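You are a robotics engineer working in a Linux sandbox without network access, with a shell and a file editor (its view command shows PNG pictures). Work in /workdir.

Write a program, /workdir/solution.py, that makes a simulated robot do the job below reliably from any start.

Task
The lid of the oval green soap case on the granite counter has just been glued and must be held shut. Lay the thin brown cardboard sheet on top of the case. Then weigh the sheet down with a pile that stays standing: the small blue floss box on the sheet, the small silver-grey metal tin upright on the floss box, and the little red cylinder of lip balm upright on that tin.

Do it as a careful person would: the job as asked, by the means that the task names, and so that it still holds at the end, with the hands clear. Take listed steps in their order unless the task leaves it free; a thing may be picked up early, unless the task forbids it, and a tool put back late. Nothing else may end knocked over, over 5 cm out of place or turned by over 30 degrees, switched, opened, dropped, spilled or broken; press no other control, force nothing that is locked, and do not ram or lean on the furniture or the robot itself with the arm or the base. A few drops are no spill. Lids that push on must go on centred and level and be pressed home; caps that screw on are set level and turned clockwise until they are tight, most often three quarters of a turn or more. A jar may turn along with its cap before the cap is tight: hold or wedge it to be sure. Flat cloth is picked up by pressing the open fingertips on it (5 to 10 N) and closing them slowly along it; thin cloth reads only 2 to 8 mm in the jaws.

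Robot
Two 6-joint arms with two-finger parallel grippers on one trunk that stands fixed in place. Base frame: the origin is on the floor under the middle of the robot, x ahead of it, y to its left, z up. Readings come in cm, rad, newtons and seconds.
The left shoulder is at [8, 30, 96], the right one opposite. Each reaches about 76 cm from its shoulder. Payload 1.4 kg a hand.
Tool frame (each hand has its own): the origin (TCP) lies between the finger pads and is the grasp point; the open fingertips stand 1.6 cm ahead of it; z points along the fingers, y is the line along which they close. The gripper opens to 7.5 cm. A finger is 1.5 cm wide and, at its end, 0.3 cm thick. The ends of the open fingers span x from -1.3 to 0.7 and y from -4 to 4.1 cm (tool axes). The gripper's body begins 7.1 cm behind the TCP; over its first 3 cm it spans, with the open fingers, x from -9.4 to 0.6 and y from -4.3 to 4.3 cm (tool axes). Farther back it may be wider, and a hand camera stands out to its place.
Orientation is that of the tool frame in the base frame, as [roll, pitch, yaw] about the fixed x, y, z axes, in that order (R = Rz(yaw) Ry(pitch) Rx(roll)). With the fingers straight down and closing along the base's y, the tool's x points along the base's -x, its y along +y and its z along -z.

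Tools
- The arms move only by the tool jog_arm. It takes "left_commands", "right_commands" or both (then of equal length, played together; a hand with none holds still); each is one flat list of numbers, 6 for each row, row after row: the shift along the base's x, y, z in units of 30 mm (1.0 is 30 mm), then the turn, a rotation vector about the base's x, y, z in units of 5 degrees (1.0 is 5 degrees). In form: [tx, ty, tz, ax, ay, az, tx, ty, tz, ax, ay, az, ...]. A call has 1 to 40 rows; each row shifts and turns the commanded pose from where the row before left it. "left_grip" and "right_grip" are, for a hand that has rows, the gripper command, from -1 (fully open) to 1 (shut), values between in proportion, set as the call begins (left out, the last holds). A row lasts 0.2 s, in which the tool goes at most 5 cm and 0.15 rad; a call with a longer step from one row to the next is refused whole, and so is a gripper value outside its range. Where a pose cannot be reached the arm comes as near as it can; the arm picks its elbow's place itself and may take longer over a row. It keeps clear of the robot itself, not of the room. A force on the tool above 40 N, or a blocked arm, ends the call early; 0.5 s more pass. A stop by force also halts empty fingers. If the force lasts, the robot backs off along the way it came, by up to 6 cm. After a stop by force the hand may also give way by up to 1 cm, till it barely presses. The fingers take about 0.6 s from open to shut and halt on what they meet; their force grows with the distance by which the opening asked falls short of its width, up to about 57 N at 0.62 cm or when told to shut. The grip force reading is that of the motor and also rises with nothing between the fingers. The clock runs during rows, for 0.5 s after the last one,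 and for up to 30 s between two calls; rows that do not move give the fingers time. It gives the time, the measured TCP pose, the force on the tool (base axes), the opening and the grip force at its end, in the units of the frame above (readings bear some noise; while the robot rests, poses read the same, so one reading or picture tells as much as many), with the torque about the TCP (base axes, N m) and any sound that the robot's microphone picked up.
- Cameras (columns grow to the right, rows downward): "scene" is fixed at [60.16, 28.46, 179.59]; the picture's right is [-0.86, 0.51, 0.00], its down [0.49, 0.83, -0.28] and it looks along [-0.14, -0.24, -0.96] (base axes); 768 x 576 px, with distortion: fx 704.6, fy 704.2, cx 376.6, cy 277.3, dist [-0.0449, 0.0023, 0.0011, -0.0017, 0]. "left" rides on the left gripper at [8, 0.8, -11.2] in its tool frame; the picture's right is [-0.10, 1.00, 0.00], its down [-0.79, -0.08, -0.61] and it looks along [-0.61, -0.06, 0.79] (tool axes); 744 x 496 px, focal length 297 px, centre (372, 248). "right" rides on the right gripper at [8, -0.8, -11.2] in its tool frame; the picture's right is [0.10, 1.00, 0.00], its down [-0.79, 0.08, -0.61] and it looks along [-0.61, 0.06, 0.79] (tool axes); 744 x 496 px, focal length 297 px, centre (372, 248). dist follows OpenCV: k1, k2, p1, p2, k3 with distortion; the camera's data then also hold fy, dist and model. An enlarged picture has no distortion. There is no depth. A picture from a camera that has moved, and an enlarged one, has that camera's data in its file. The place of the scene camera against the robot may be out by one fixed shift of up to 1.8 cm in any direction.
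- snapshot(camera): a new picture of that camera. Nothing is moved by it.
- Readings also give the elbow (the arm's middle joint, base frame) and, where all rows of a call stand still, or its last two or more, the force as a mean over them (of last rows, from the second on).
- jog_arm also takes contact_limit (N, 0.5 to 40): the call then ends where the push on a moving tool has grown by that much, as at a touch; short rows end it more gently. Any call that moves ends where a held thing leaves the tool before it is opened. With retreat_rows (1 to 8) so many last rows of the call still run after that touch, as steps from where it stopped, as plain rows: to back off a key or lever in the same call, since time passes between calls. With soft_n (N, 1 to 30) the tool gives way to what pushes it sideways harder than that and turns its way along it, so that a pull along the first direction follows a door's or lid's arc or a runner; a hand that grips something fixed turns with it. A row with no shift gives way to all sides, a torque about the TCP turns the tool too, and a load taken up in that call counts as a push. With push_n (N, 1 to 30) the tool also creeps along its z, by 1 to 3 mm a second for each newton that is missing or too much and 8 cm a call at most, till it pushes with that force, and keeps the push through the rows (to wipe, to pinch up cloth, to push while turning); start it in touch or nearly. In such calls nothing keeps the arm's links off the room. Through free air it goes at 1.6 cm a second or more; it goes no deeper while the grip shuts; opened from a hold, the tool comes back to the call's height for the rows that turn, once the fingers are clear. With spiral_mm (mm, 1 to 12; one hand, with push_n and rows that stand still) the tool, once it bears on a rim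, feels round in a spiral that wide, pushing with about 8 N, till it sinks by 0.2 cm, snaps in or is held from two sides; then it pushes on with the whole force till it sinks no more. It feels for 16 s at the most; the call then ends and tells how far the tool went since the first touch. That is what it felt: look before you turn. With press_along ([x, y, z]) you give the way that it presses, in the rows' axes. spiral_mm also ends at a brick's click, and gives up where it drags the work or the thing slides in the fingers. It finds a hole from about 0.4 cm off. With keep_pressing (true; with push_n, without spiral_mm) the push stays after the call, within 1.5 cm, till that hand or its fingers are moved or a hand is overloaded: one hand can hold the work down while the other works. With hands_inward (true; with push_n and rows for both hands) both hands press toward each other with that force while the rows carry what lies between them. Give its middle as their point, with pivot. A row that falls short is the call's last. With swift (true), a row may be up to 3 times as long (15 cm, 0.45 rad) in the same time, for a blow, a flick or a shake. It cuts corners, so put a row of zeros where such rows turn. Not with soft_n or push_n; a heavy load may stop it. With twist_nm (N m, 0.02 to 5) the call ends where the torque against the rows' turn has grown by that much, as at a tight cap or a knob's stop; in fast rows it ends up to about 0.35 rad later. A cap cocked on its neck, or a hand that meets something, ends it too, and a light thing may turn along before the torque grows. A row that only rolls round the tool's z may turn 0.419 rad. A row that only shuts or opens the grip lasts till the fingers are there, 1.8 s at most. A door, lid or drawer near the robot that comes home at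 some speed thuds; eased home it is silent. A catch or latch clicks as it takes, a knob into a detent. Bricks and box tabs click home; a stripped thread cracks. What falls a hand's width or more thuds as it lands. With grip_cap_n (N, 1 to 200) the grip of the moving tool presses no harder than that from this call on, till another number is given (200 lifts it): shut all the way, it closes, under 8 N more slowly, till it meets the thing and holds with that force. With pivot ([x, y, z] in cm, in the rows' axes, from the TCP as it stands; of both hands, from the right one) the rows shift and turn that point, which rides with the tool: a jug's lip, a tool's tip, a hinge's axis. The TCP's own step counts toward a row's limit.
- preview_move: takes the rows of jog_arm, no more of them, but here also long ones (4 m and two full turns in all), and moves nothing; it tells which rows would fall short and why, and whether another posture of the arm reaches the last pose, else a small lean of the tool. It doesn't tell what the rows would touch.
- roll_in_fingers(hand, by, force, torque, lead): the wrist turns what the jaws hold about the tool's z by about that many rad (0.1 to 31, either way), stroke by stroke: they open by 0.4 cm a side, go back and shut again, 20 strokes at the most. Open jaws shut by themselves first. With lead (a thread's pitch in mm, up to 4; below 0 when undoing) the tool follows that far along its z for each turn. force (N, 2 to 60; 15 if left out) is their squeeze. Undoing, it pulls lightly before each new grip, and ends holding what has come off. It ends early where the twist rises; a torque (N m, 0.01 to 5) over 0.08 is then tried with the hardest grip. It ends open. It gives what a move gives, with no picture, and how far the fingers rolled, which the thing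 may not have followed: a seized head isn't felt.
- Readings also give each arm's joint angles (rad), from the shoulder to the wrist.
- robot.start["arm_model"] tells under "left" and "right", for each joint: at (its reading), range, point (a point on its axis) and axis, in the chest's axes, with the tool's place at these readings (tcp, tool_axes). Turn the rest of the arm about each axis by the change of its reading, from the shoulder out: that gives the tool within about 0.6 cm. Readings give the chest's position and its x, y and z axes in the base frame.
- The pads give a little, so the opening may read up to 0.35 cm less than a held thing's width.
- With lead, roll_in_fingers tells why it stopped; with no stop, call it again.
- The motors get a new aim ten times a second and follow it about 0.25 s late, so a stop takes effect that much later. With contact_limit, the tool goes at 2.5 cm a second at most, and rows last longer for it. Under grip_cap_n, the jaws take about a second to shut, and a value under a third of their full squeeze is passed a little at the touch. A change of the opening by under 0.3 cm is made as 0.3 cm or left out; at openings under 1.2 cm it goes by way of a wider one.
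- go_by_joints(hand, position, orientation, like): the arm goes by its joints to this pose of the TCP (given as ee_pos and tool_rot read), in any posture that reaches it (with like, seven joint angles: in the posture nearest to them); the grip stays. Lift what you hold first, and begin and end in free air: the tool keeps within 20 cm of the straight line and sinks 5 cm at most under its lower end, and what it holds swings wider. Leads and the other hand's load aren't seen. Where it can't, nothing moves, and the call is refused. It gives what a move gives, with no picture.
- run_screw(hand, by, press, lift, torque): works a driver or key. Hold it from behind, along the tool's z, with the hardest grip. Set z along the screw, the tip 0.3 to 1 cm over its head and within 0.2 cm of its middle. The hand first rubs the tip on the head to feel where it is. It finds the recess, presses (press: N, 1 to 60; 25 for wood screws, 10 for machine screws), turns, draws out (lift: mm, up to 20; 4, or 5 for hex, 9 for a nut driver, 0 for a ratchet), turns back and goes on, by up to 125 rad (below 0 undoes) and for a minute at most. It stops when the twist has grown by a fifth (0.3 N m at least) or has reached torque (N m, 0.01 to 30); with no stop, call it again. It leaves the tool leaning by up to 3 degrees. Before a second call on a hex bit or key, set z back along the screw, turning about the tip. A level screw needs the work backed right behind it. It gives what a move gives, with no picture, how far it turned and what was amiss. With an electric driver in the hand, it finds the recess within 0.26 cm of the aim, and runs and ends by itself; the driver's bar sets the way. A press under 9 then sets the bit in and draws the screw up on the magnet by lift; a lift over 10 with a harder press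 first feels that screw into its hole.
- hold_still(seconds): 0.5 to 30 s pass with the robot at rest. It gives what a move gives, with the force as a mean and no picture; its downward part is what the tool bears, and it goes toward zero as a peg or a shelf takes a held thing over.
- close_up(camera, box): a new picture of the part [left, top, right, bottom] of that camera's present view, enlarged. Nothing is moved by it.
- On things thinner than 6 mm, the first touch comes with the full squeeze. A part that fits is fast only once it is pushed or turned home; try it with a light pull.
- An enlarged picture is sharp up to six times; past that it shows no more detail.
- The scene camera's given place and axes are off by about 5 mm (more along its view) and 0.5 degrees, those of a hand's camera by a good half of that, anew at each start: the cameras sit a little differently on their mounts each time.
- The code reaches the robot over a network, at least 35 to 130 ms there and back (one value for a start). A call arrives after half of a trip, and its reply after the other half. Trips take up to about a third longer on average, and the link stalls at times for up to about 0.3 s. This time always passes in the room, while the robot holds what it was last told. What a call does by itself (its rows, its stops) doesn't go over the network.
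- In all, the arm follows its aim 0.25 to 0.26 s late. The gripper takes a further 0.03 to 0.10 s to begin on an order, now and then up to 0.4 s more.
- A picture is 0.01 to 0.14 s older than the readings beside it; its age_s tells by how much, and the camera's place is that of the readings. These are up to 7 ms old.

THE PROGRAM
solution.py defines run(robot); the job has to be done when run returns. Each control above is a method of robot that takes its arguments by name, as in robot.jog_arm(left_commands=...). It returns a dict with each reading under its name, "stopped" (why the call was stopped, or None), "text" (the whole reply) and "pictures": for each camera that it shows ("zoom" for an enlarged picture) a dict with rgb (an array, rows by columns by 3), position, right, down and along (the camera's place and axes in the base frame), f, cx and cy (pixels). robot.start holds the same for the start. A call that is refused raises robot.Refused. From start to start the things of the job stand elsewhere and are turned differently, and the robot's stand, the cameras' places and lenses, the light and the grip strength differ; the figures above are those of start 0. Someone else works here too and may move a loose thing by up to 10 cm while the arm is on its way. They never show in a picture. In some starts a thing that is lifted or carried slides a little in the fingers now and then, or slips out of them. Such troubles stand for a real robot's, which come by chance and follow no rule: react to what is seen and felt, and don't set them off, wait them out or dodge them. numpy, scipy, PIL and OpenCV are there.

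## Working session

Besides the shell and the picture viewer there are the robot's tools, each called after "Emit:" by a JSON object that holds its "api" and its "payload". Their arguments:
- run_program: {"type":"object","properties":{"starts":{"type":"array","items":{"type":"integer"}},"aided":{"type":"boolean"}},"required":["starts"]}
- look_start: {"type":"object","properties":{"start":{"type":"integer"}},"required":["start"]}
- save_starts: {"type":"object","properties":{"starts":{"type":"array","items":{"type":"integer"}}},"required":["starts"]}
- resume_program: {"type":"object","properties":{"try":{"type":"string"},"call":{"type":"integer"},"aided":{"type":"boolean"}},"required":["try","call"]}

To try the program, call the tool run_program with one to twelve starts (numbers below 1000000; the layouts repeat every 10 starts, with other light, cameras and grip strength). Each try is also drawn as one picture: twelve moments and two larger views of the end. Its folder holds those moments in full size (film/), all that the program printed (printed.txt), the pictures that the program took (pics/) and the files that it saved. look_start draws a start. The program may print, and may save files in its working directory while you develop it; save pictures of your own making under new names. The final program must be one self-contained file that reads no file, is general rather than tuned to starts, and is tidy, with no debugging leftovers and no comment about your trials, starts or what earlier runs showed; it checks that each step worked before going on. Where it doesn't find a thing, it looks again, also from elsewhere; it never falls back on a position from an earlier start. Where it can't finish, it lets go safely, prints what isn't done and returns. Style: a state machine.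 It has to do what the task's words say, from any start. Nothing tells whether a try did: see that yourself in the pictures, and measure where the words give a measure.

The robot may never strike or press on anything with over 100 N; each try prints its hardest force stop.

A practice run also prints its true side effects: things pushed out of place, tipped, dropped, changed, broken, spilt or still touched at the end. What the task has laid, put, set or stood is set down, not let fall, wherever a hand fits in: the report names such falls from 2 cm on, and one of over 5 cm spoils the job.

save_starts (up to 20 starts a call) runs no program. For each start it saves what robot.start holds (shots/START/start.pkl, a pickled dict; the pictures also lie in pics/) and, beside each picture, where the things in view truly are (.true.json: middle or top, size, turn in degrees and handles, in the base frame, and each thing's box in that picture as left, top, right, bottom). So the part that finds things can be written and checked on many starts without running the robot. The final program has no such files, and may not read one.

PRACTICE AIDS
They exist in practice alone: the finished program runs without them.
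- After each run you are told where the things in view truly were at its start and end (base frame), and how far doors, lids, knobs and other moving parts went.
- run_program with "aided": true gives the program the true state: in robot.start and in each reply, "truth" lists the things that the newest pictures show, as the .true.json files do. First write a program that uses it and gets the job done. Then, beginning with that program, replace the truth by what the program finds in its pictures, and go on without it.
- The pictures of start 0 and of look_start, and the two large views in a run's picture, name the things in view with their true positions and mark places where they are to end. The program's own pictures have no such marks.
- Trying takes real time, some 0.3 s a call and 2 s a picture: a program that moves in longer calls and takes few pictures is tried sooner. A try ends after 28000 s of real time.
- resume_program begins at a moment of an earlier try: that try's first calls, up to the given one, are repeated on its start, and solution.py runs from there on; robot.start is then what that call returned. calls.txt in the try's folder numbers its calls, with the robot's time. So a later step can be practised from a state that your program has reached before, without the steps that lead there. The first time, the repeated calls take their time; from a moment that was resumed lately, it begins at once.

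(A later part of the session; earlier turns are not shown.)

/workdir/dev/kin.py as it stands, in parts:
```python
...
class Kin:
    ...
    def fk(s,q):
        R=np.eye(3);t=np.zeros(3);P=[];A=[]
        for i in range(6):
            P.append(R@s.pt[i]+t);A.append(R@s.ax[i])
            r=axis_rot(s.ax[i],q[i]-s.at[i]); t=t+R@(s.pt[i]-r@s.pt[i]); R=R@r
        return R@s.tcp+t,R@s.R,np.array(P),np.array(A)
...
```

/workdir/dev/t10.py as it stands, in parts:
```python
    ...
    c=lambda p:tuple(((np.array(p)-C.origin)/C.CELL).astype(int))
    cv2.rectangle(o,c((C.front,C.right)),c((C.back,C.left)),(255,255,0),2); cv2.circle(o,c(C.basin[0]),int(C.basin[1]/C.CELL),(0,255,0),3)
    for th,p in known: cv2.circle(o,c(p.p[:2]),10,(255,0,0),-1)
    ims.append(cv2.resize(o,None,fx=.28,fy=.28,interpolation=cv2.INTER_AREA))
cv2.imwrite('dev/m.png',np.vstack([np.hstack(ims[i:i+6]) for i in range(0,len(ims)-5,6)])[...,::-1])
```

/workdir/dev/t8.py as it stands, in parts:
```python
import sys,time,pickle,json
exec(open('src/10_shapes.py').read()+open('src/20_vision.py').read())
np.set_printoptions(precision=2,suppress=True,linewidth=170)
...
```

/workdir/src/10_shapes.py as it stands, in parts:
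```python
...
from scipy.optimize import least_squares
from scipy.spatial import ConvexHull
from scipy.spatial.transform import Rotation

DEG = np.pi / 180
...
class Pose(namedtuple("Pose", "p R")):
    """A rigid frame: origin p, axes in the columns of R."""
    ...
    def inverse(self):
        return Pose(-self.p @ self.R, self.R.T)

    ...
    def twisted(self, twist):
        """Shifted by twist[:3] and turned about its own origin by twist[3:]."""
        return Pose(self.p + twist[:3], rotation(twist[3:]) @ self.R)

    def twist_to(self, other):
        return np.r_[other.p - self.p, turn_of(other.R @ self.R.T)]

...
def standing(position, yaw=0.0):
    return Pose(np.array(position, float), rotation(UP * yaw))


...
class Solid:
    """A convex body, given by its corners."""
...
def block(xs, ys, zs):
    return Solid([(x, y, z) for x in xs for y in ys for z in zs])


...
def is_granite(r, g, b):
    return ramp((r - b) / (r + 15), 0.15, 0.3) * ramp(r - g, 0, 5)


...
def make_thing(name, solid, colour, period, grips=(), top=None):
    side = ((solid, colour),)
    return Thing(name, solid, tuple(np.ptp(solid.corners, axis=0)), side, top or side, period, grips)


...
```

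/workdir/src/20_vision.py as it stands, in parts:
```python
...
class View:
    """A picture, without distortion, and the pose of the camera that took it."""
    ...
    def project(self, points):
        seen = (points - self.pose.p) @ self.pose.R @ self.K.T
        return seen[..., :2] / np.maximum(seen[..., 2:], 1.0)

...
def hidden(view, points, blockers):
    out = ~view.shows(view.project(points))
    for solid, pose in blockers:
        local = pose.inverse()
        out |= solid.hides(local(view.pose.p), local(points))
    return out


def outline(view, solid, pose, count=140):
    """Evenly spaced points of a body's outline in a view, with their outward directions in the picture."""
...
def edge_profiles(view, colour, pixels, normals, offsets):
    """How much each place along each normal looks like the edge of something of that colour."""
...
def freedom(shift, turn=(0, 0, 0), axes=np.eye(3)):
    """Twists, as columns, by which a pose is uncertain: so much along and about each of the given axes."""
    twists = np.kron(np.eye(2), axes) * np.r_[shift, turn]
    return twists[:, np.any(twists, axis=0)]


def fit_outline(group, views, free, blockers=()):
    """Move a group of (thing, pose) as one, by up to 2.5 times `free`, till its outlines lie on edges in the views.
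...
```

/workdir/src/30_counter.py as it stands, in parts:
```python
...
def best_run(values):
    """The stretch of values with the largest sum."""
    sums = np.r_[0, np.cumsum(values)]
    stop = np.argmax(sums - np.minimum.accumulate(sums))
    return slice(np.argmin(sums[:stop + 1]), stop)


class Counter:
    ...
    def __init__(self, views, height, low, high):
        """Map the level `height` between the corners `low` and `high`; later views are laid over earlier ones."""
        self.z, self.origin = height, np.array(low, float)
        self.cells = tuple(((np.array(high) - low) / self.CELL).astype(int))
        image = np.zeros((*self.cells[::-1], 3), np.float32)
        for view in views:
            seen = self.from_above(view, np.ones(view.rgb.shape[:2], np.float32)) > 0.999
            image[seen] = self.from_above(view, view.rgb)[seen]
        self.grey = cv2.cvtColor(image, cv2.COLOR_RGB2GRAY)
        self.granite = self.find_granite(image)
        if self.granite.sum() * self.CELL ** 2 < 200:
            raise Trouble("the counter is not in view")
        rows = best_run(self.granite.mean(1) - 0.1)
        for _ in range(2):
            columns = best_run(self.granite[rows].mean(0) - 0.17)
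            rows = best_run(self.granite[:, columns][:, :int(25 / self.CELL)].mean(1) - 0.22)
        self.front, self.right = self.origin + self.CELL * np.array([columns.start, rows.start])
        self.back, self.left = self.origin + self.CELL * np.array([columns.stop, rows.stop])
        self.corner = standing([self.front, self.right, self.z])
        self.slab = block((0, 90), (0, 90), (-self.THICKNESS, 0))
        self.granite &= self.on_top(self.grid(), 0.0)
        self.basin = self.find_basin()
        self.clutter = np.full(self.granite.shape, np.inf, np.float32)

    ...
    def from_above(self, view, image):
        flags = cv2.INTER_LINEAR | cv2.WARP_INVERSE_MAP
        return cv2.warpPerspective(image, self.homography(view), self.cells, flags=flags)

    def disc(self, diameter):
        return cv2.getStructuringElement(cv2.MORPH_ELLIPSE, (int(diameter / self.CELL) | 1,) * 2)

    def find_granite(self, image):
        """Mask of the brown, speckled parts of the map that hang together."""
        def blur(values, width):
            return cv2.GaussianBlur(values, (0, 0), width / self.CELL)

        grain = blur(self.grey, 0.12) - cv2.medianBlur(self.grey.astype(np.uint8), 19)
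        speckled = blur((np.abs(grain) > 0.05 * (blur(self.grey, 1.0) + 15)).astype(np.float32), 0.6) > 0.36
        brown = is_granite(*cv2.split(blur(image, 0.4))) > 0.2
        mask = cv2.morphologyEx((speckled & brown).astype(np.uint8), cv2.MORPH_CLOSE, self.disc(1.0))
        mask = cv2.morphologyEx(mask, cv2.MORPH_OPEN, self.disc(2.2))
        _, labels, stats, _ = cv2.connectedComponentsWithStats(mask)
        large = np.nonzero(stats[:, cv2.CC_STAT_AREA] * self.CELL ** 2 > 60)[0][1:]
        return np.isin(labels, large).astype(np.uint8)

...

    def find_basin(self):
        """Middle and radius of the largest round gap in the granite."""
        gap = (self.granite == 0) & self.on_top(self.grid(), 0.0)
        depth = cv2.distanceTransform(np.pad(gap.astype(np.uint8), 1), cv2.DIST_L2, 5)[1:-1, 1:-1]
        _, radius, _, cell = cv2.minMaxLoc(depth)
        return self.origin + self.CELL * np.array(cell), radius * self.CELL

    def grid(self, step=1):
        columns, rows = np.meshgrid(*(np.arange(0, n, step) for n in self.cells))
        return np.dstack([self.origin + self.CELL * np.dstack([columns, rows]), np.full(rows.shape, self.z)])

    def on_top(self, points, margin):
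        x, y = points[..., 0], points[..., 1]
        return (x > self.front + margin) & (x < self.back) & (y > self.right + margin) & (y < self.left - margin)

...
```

View /workdir/dev/m.png

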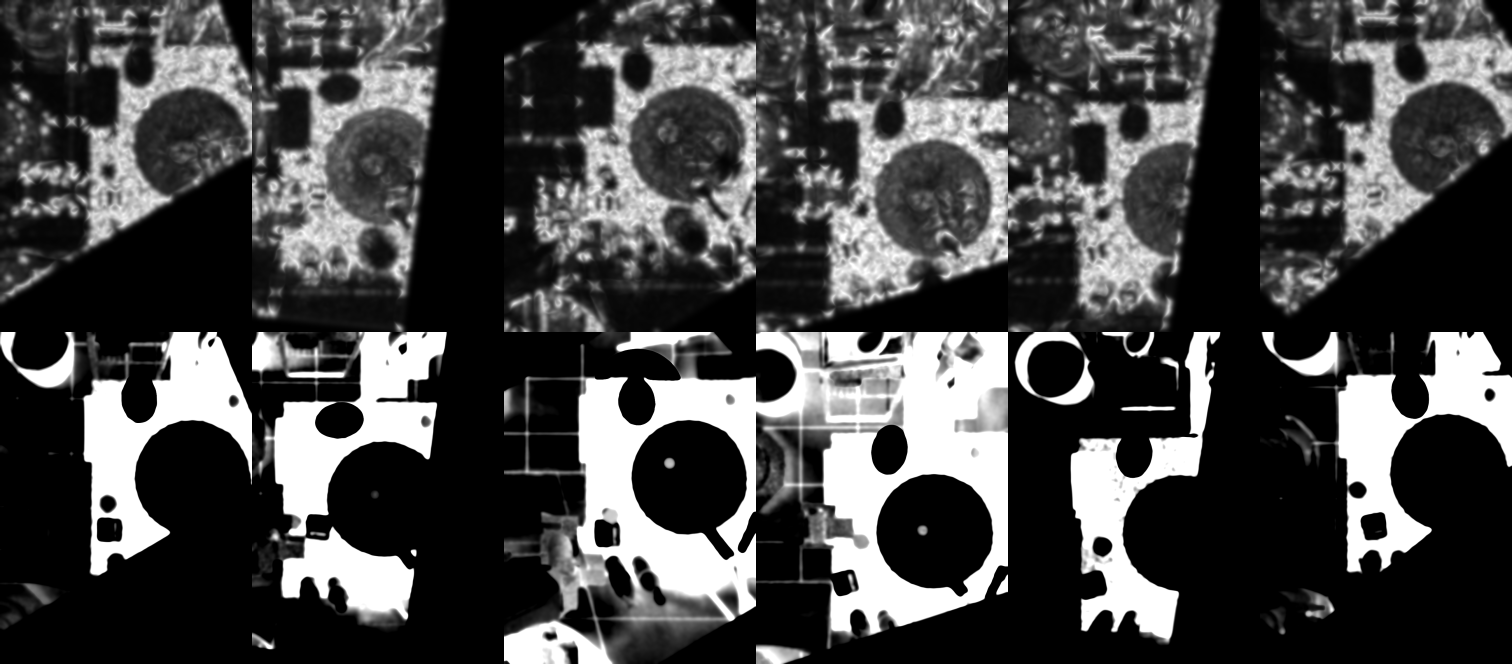

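```bash
cd /workdir && python3 - <<'EOF'
s=open('src/30_counter.py').read()
old=s[s.index("        grain = blur(self.grey, 0.12)"):s.index("        mask = cv2.morphologyEx(mask, cv2.MORPH_OPEN, self.disc(2.2))")]
new='''        slope = np.array(np.gradient(np.log(blur(self.grey, 0.15) + 25), self.CELL))
        slope /= np.maximum(1, np.linalg.norm(slope, axis=0) / 0.5)
        xx, xy, yy = (blur(slope[i] * slope[j], 0.6) for i, j in ((0, 0), (0, 1), (1, 1)))
        weakest = np.sqrt(np.maximum((xx + yy) / 2 - np.hypot((xx - yy) / 2, xy), 0))
        brown = is_granite(*cv2.split(blur(image, 0.4))) > 0.2
        mask = cv2.morphologyEx(((weakest > 0.19) & brown).astype(np.uint8), cv2.MORPH_CLOSE, self.disc(0.8))
'''
s=s.replace(old,new)
s=s.replace('''        for view in views:
            seen = self.from_above(view, np.ones(view.rgb.shape[:2], np.float32)) > 0.999
            image[seen] = self.from_above(view, view.rgb)[seen]
        self.grey = cv2.cvtColor(image, cv2.COLOR_RGB2GRAY)
        self.granite = self.find_granite(image)
''','''        for view in views:
            seen = self.from_above(view, np.ones(view.rgb.shape[:2], np.float32)) > 0.999
            image[seen] = self.from_above(view, view.rgb)[seen]
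        self.grey = cv2.cvtColor(image, cv2.COLOR_RGB2GRAY)
        self.granite = self.find_granite(self.from_above(views[0], views[0].smooth))
''')
s=s.replace("* self.CELL ** 2 > 60)","* self.CELL ** 2 > 25)")
open('src/30_counter.py','w').write(s)
EOF
sed -i 's/for i in range(0,len(ims)-5,6)/for i in range(0,min(len(ims),12)-5,6)/' dev/t10.py; python3 dev/t10.py 0 6 10 14 4 19 1 2 3 5 7 8 9 11 12 13 15 16 17 18 20 21 22 23 24 25 26 27 28 29 30 32 34 35 36 37 39 40 46 49
```

```text
0 [  3.06 -13.75  36.72   0.41  23.53  13.76  14.75] 2.0
6 [  3.01 -13.9   41.8    0.18  23.43  13.8   14.41] 1.8
10 [  2.52 -13.92  38.47   0.05  25.75  13.67  16.33] 2.0
14 [  2.99 -13.92  40.49   0.02  26.02  13.61  16.39] 1.8
4 [  2.85 -13.75  40.72  -0.22  19.64  13.12  10.56] 2.0
19 [  3.   -13.99  39.54  -0.03  26.03  13.7   16.5 ] 1.9
1 [  2.95 -13.6   40.85  -0.04  25.63  13.41  16.19] 1.9
2 [  3.01 -13.88  41.7   -0.15  25.76  13.46  16.32] 1.9
3 [  2.98 -14.04  41.37   0.08  25.66  13.53  16.17] 1.7
5 [  2.89 -13.64  40.74   0.11  25.51  13.54  16.11] 1.7
7 [  2.9  -13.72  40.21  -0.26  25.76  13.17  16.11] 1.8
8 [  2.99 -13.67  41.18   0.    25.62  13.5   16.17] 1.7
9 [  2.95 -13.7   41.26  -0.49  25.79  13.26  16.15] 2.0
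11 [  2.96 -13.82  41.51  -0.05  25.98  13.59  16.34] 1.8
12 [  2.98 -13.84  41.63   0.25  25.71  13.63  16.25] 1.9
13 [  2.95 -13.6   40.88  -0.05  25.56  13.52  16.04] 1.7
15 [  2.97 -13.89  41.61  -0.12  26.02  13.53  16.39] 1.7
16 [  2.92 -13.81  41.29  -0.09  25.06  13.61  15.76] 2.0
17 [  2.96 -13.75  41.79  -0.13  25.84  13.39  16.28] 1.8
18 [  3.01 -13.63  41.31   0.05  25.66  13.55  16.15] 1.7
20 [  2.93 -13.78  41.1   -0.34  26.14  13.26  16.28] 1.9
21 [  2.94 -13.69  39.93  -0.12  25.62  13.21  16.07] 2.0
22 [  2.58 -13.85  38.65   0.1   25.59  13.61  16.22] 1.8
23 [  2.6  -13.8   41.24  -0.16  25.89  13.4   16.25] 1.7
24 [  2.92 -13.83  36.13  -0.09  24.76  13.33  15.52] 1.9
25 [ 2.88 -9.37 42.76 -0.14  1.3   4.04  4.17] 2.0
26 [  2.9  -13.54  41.12   0.12  25.46  13.44  16.04] 1.9
27 [  2.88 -13.58  41.43  -0.46  25.64  13.19  16.15] 1.9
28 [  2.93 -13.87  38.2    0.07  25.96  13.72  16.34] 2.0
29 [  2.77 -13.86  41.69  -0.77  26.06  13.13  16.34] 2.1
30 [  2.97 -13.94  41.79  -0.37  26.52  13.23  16.5 ] 2.1
32 [  2.91 -13.8   41.33  -0.1   25.86  13.41  16.17] 2.0
34 [  2.96 -13.63  40.99  -0.3   25.74  13.31  16.17] 2.0
35 [ 2.97 -9.49 43.87 -0.06  1.33  4.27  4.35] 1.9
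36 [  2.99 -13.6   38.6   -0.03  25.73  13.4   16.14] 2.0
37 [  3.01 -13.56  41.06  -0.02  25.52  13.46  16.11] 1.9
39 [  2.98 -13.62  41.57   0.05  25.42  13.49  16.14] 1.9
40 [  2.81 -13.94  41.6    0.07  26.    13.6   16.28] 2.0
46 [  3.01 -13.74  39.52  -0.1   25.74  13.44  16.27] 1.9
49 [  2.93 -13.69  40.84   0.19  25.58  13.56  16.17] 1.9
```

View /workdir/dev/m.png

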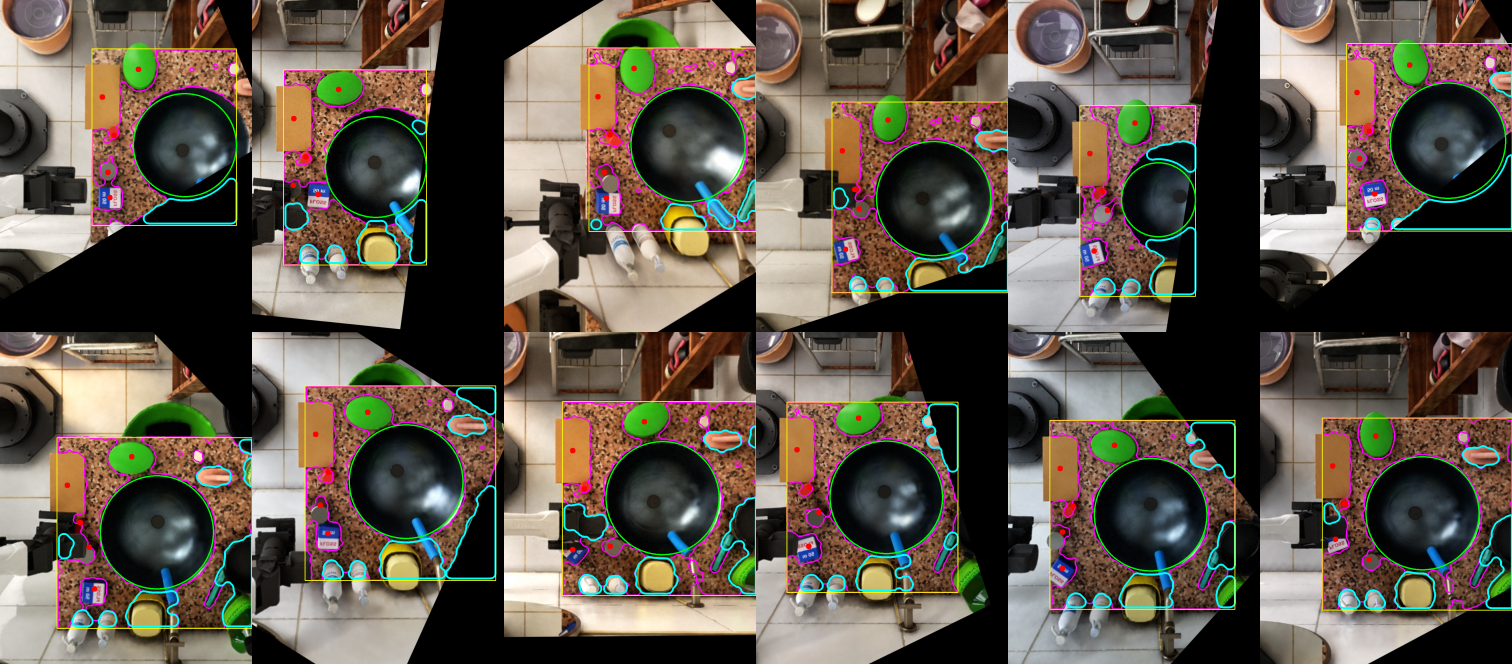

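```bash
cd /workdir && python3 - <<'EOF'
s=open('src/30_counter.py').read()
old=s[s.index("        rows = best_run(self.granite.mean(1) - 0.1)"):s.index("        self.corner = standing([self.front")]
new='''        front = best_run(self.granite.sum(0) * self.CELL - 8).start
        rows = best_run(self.granite[:, front:front + int(35 / self.CELL)].sum(1) * self.CELL - 5)
        self.front, self.right = self.origin + self.CELL * np.array([front, rows.start])
        self.left = self.origin[1] + self.CELL * rows.stop
'''
s=s.replace(old,new)
old=s[s.index("    def find_basin(self):"):s.index("    def grid(self")]
new='''    def find_basin(self):
        """Middle and radius of the wide round gap in the granite that has the longest rim."""
        rim = self.grid()[self.granite > cv2.erode(self.granite, None)][::8]
        middles = self.grid(6)[self.granite[::6, ::6] == 0]
        middles = middles[self.on_top(middles, 10.0)]
        distances = cdist(middles, rim)
        radii = distances.min(1)
        best = np.argmax((distances < radii[:, None] + 0.8).sum(1) * (radii > 10))
        return middles[best, :2], radii[best]

'''
s=s.replace(old,new)
s=s.replace(" & (x < self.back)","")
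open('src/30_counter.py','w').write(s)
s=open('src/10_shapes.py').read()
s=s.replace("from scipy.spatial import ConvexHull\n","from scipy.spatial import ConvexHull\nfrom scipy.spatial.distance import cdist\n")
open('src/10_shapes.py','w').write(s)
EOF
sed -i 's/c((C.back,C.left))/c((99,C.left))/' dev/t10.py; python3 dev/t10.py 0 6 10 14 4 19 25 35 24 22 36 28 1 2 3 5 7 8 9 | cut -c1-70
cat > dev/t12.py <<'EOF'
import sys,pickle; sys.path.insert(0,'dev')
from kin import *
np.set_printoptions(precision=3,suppress=True,linewidth=170)
st,log=pickle.load(open('runs/004_start9/log.pkl','rb'))
print(st['arm_model']['left'])
for hand in('left','right'):
    K=Kin(st,hand);E=[]
    for cam,r,p in log:
        if cam!=hand: continue
        q=np.array(r[hand+'_joint angles'])[K.idx]; pp,R,_,_=K.fk(q)
        E.append(np.r_[pp-r[hand+'_ee_pos'],np.degrees(Rot.from_matrix(R@Rot.from_euler('xyz',r[hand+'_tool_rot']).as_matrix().T).as_rotvec())])
    print(r[hand+'_joint angles'],r[hand+'_ee_pos'],r[hand+'_tool_rot']); print(np.array(E)[:7])
EOF
python3 dev/t12.py
```

```text
0 [  3.06 -13.76  36.72   0.42  25.45  13.6   16.2 ] 1.8
6 [  3.01 -13.9   42.2    0.18  25.51  13.64  16.22] 1.8
10 [  2.52 -13.92  38.63   0.05  25.99  13.67  16.46] 1.7
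14 [  3.   -13.93  40.49   0.01  26.18  13.53  16.38] 1.7
4 [  2.85 -13.75  40.72  -0.23  25.56  13.2   16.26] 1.7
19 [  3.   -13.99  39.78  -0.02  26.03  13.86  16.64] 1.9
25 [  2.91 -13.63  37.08  -0.09  25.33  13.48  16.11] 1.8
35 [  2.96 -14.02  39.18  -0.03  26.04  13.5   16.4 ] 1.8
24 [  2.92 -13.84  36.61  -0.08  25.88  13.65  16.53] 1.8
22 [  2.58 -13.86  38.81   0.1   25.51  13.77  16.29] 1.8
36 [  2.99 -13.6   39.    -0.04  26.05  13.64  16.21] 1.7
28 [  2.93 -13.88  38.44   0.07  25.72  13.8   16.36] 1.7
1 [  2.95 -13.61  44.93  -0.02  25.87  13.33  16.29] 1.6
2 [  3.01 -13.88  41.86  -0.15  25.92  13.46  16.48] 1.7
3 [  2.98 -14.05  41.69   0.1   25.98  13.61  16.27] 1.7
5 [  2.9  -13.65  44.02   0.18  25.75  13.38  16.14] 1.8
7 [  2.9  -13.72  40.37  -0.24  25.84  13.33  16.36] 1.8
8 [  2.99 -13.68  41.42   0.01  25.78  13.58  16.31] 1.5
9 [  2.94 -13.72  41.5   -0.47  25.71  13.42  16.2 ] 1.8
{'at': [-0.00209, 0.45745, 0.0, 1.61426, 1.0746, 1.56451, -0.00506], 'range': [[-2.58309, 3.01942], [-1.53589, 2.05949], [0.0, 0.0], [0.03491, 3.05433], [-1.53589, 1.53589], [0.03491, 3.10669], [-2.05949, 2.05949]], 'point': [[6.0, 30.0, -4.09], [8.0, 30.0, 0.0], [8.0, 30.0, 0.0], [19.66, 30.03, 23.69], [44.03, 30.08, 17.18], [47.95, 30.09, 9.77], [43.98, 30.06, 6.25]], 'axis': [[0.0, 0.0, -1.0], [-0.0021, 1.0, 0.0], [0.0, 0.0, 0.0], [-0.0021, 1.0, 0.0], [-0.0021, 1.0, 0.0], [1.0, 0.0021, -0.0046], [0.0046, 0.0063, 1.0]], 'slides': [False, False, False, False, False, False, False], 'tcp': [39.52, 29.99, -6.82], 'tool_axes': [[-1.0, 0.0029, 0.0045], [0.0029, 1.0, -0.0063], [-0.0046, -0.0063, -1.0]]}
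[-0.213, -0.527, 0.0, 2.021, 0.942, 1.555, -0.03] [30.39, 35.13, 105.55] [3.133, 0.707, -2.969]
[[-0.017 -0.038 -0.001 -0.035  0.058 -0.042]
 [ 0.017  0.03  -0.046 -0.038  0.021  0.049]
 [-0.028 -0.017 -0.047  0.018  0.012  0.014]
 [ 0.016 -0.014  0.012  0.005 -0.086  0.01 ]
 [-0.013 -0.04   0.047  0.031 -0.084  0.022]
 [ 0.051  0.038  0.029  0.006 -0.004 -0.095]
 [-0.041 -0.014 -0.024  0.066  0.021  0.097]]
[0.679, 0.298, 0.0, 2.054, -0.457, 1.944, -1.461] [52.36, -5.6, 100.99] [-1.873, -0.011, -1.279]
[[ 0.039  0.022 -0.027  0.016  0.037  0.025]
 [ 0.069 -0.071 -0.013 -0.089 -0.063 -0.128]
 [ 0.023 -0.073  0.008 -0.01  -0.041 -0.008]
 [-0.004 -0.026  0.03   0.048 -0.002 -0.016]
 [ 0.004 -0.006 -0.024 -0.018  0.009  0.025]
 [ 0.035  0.009 -0.067  0.061  0.079 -0.018]
 [ 0.023 -0.012  0.008 -0.001  0.011  0.041]]
```

```bash
cd /workdir && cat > dev/t13.py <<'EOF'
import sys,pickle
exec(''.join(open(f'src/{n}.py').read() for n in('10_shapes','20_vision','30_counter')))
ims=[]
for s in (0,3,7):
  for hand in('left','right'):
    d=pickle.load(open(f'shots/{s}/start.pkl','rb')); v=View(d['pictures'][hand])
    T=Pose(np.array(d[hand+'_ee_pos']),Rotation.from_euler('xyz',d[hand+'_tool_rot']).as_matrix())
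    im=cv2.resize(v.rgb,None,fx=2,fy=2,interpolation=cv2.INTER_CUBIC)
    for y in(-1,1):
      for p in[(.7,3.75,1.6),(-.7,3.75,1.6),(.7,4.05,1.6),(-.7,4.05,1.6),(.7,3.75,0),(.7,3.75,-2),(.7,3.75,-4.9)]:
        u=v.project(T(np.array(p)*[1,y,1])); cv2.circle(im,tuple(np.rint(2*u+.5).astype(int)),2,(255,0,0),-1)
    ims.append(im[380:992,400:1090])
cv2.imwrite('dev/m.png',np.vstack([np.hstack(ims[i:i+2]) for i in(0,2)])[...,::-1])
EOF
python3 dev/t13.py
```

```text
(no output)
```

View /workdir/dev/m.png

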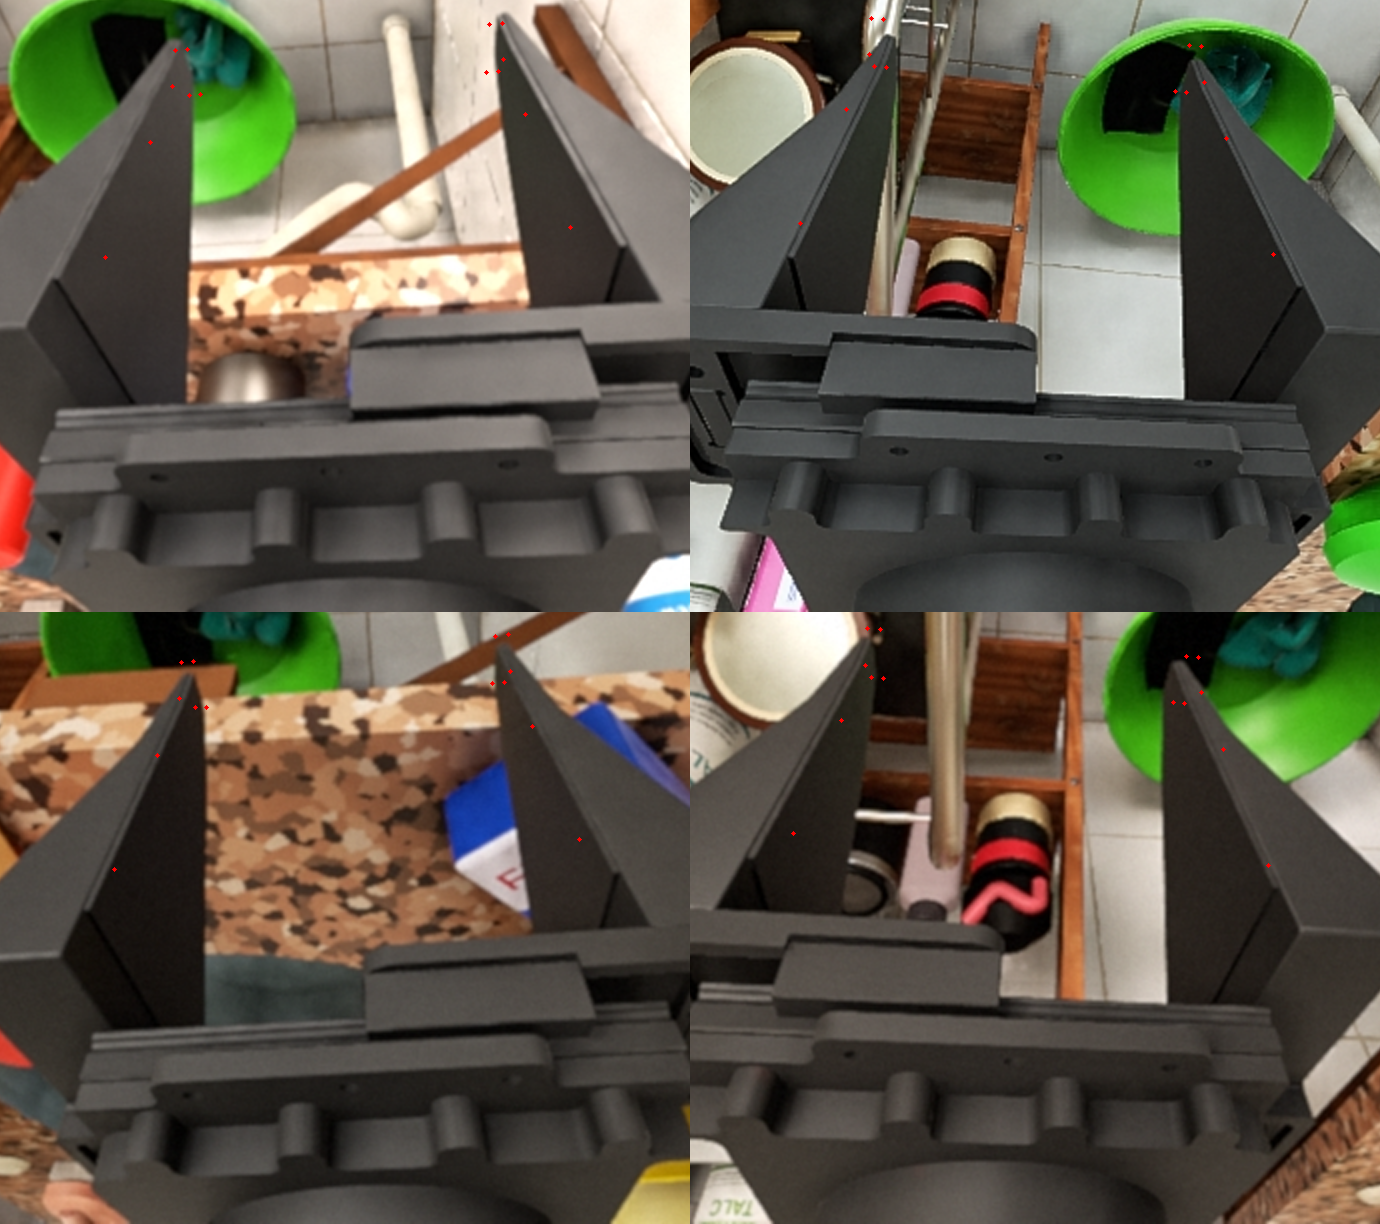

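```bash
cd /workdir && cat > dev/t14.py <<'EOF'
import sys,pickle,os
exec(''.join(open(f'src/{n}.py').read() for n in('10_shapes','20_vision','30_counter')))
np.set_printoptions(precision=2,suppress=True,linewidth=170)
def corners(m,sign):
    xt,xi,zt,t0,t1,sl,xt1=m
    return np.array([(xt,3.75,zt),(xt,3.75+t0,zt),(xi,3.75,zt),(xi,3.75+t0,zt),(xt1,3.75,-4.9),(xt1,3.75+t1,-4.9),(sl,3.75,-4.9),(-1,3.75+t1,-4.9)])*[1,sign,1]
m=np.array([.6,-.7,1.6,.3,2.4,-6.6,.7])
V=[]
for s in sorted(map(int,os.listdir('shots'))):
  d=pickle.load(open(f'shots/{s}/start.pkl','rb'))
  for hand in('left','right'):
    v=View(d['pictures'][hand]); T=Pose(np.array(d[hand+'_ee_pos']),Rotation.from_euler('xyz',d[hand+'_tool_rot']).as_matrix())
    v.pose=T.inverse()@v.pose; V.append(v)
I=standing([0,0,0]); plate=[(block((-9.4,1.0),(-9,9),(-12,-4.2)),I)]
for it in range(3):
    F=[make_thing('f',Solid(corners(m,k)),is_dark,0) for k in(-1,1)]
    fits=[fit_outline([(f,I) for f in F],[v],freedom((.3,.3,.3),(.005,.005,.005)),plate) for v in V]
    tw=np.array([I.twist_to(f.pose) for f in fits]); print('mean',tw.mean(0)*[1,1,1,57,57,57],'sd',tw.std(0)*[1,1,1,57,57,57],np.percentile([f.edge for f in fits],[0,10,50]))
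    obs=[]
    for v,f in zip(V,fits):
        o=[]
        for th in F:
            pts,n=outline(v,th.solid,f.pose); ok=~hidden(v,pts,plate); px=v.project(pts[ok]); n=n[ok]; off=np.arange(-3,3.1,.25)
            st,sc=edge_profiles(v,is_dark,px,n,off); k=(st*(sc>.1)).argmax(1); g=sc.max(1)>.25
            o.append((px+off[k][:,None]*n)[g])
        obs.append(o)
    def res1(mm,t,v,o):
        r=[]
        for k,p in zip((-1,1),o):
            h=cv2.convexHull(v.project(I.twisted(t)(corners(mm,k))).astype(np.float32),returnPoints=False)[:,0]
            c=v.project(I.twisted(t)(corners(mm,k)))[h]; e=np.roll(c,-1,0)-c; n=e[:,::-1]*[1,-1]/np.linalg.norm(e,axis=1)[:,None]
            r.append((p@n.T-(c*n).sum(1)).max(1))
        return np.r_[np.concatenate(r),t/[.3,.3,.3,.005,.005,.005]]
    H=np.diag(1/np.array([.3,.3,.15,.2,.5,2,.3])**2); b=H@(np.array([.6,-.7,1.6,.3,2.4,-6.6,.7])-m); rs=[]
    for v,o,t in zip(V,obs,tw):
        r=res1(m,t,v,o); w=1/np.sqrt(1+r**2); w[-6:]=1; rs.append(np.median(abs(r)))
        A=np.array([(res1(m+1e-3*e,t,v,o)-r)/1e-3 for e in np.eye(7)]).T*w[:,None]; B=np.array([(res1(m,t+1e-4*e,v,o)-r)/1e-4 for e in np.eye(6)]).T*w[:,None]
        P=np.eye(len(r))-B@np.linalg.pinv(B); H+=A.T@P@A; b-=A.T@P@(r*w)
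    m=m+np.linalg.solve(H,b); print(m,np.mean(rs))
print(np.abs(tw[:,:3]).max(0))
EOF
python3 dev/t14.py
```

```text
mean [-0.15  0.03 -0.5  -0.03 -0.03  0.01] sd [0.3  0.19 0.29 0.12 0.06 0.07] [0.46 0.51 0.58]
[ 0.44 -0.73  1.54  0.22  2.55 -5.67  0.35] 0.7142368313946011
mean [-0.02  0.03 -0.2  -0.01 -0.01 -0.  ] sd [0.3  0.19 0.3  0.15 0.05 0.08] [0.56 0.6  0.65]
[ 0.41 -0.62  1.45  0.19  1.96 -5.48  0.83] 0.5244485542393778
mean [-0.01  0.02 -0.01 -0.01 -0.02 -0.  ] sd [0.3  0.19 0.31 0.11 0.08 0.06] [0.43 0.61 0.67]
[ 0.43 -0.57  1.51  0.13  1.87 -5.51  0.91] 0.42318358426247543
[0.71 0.52 0.81]
```

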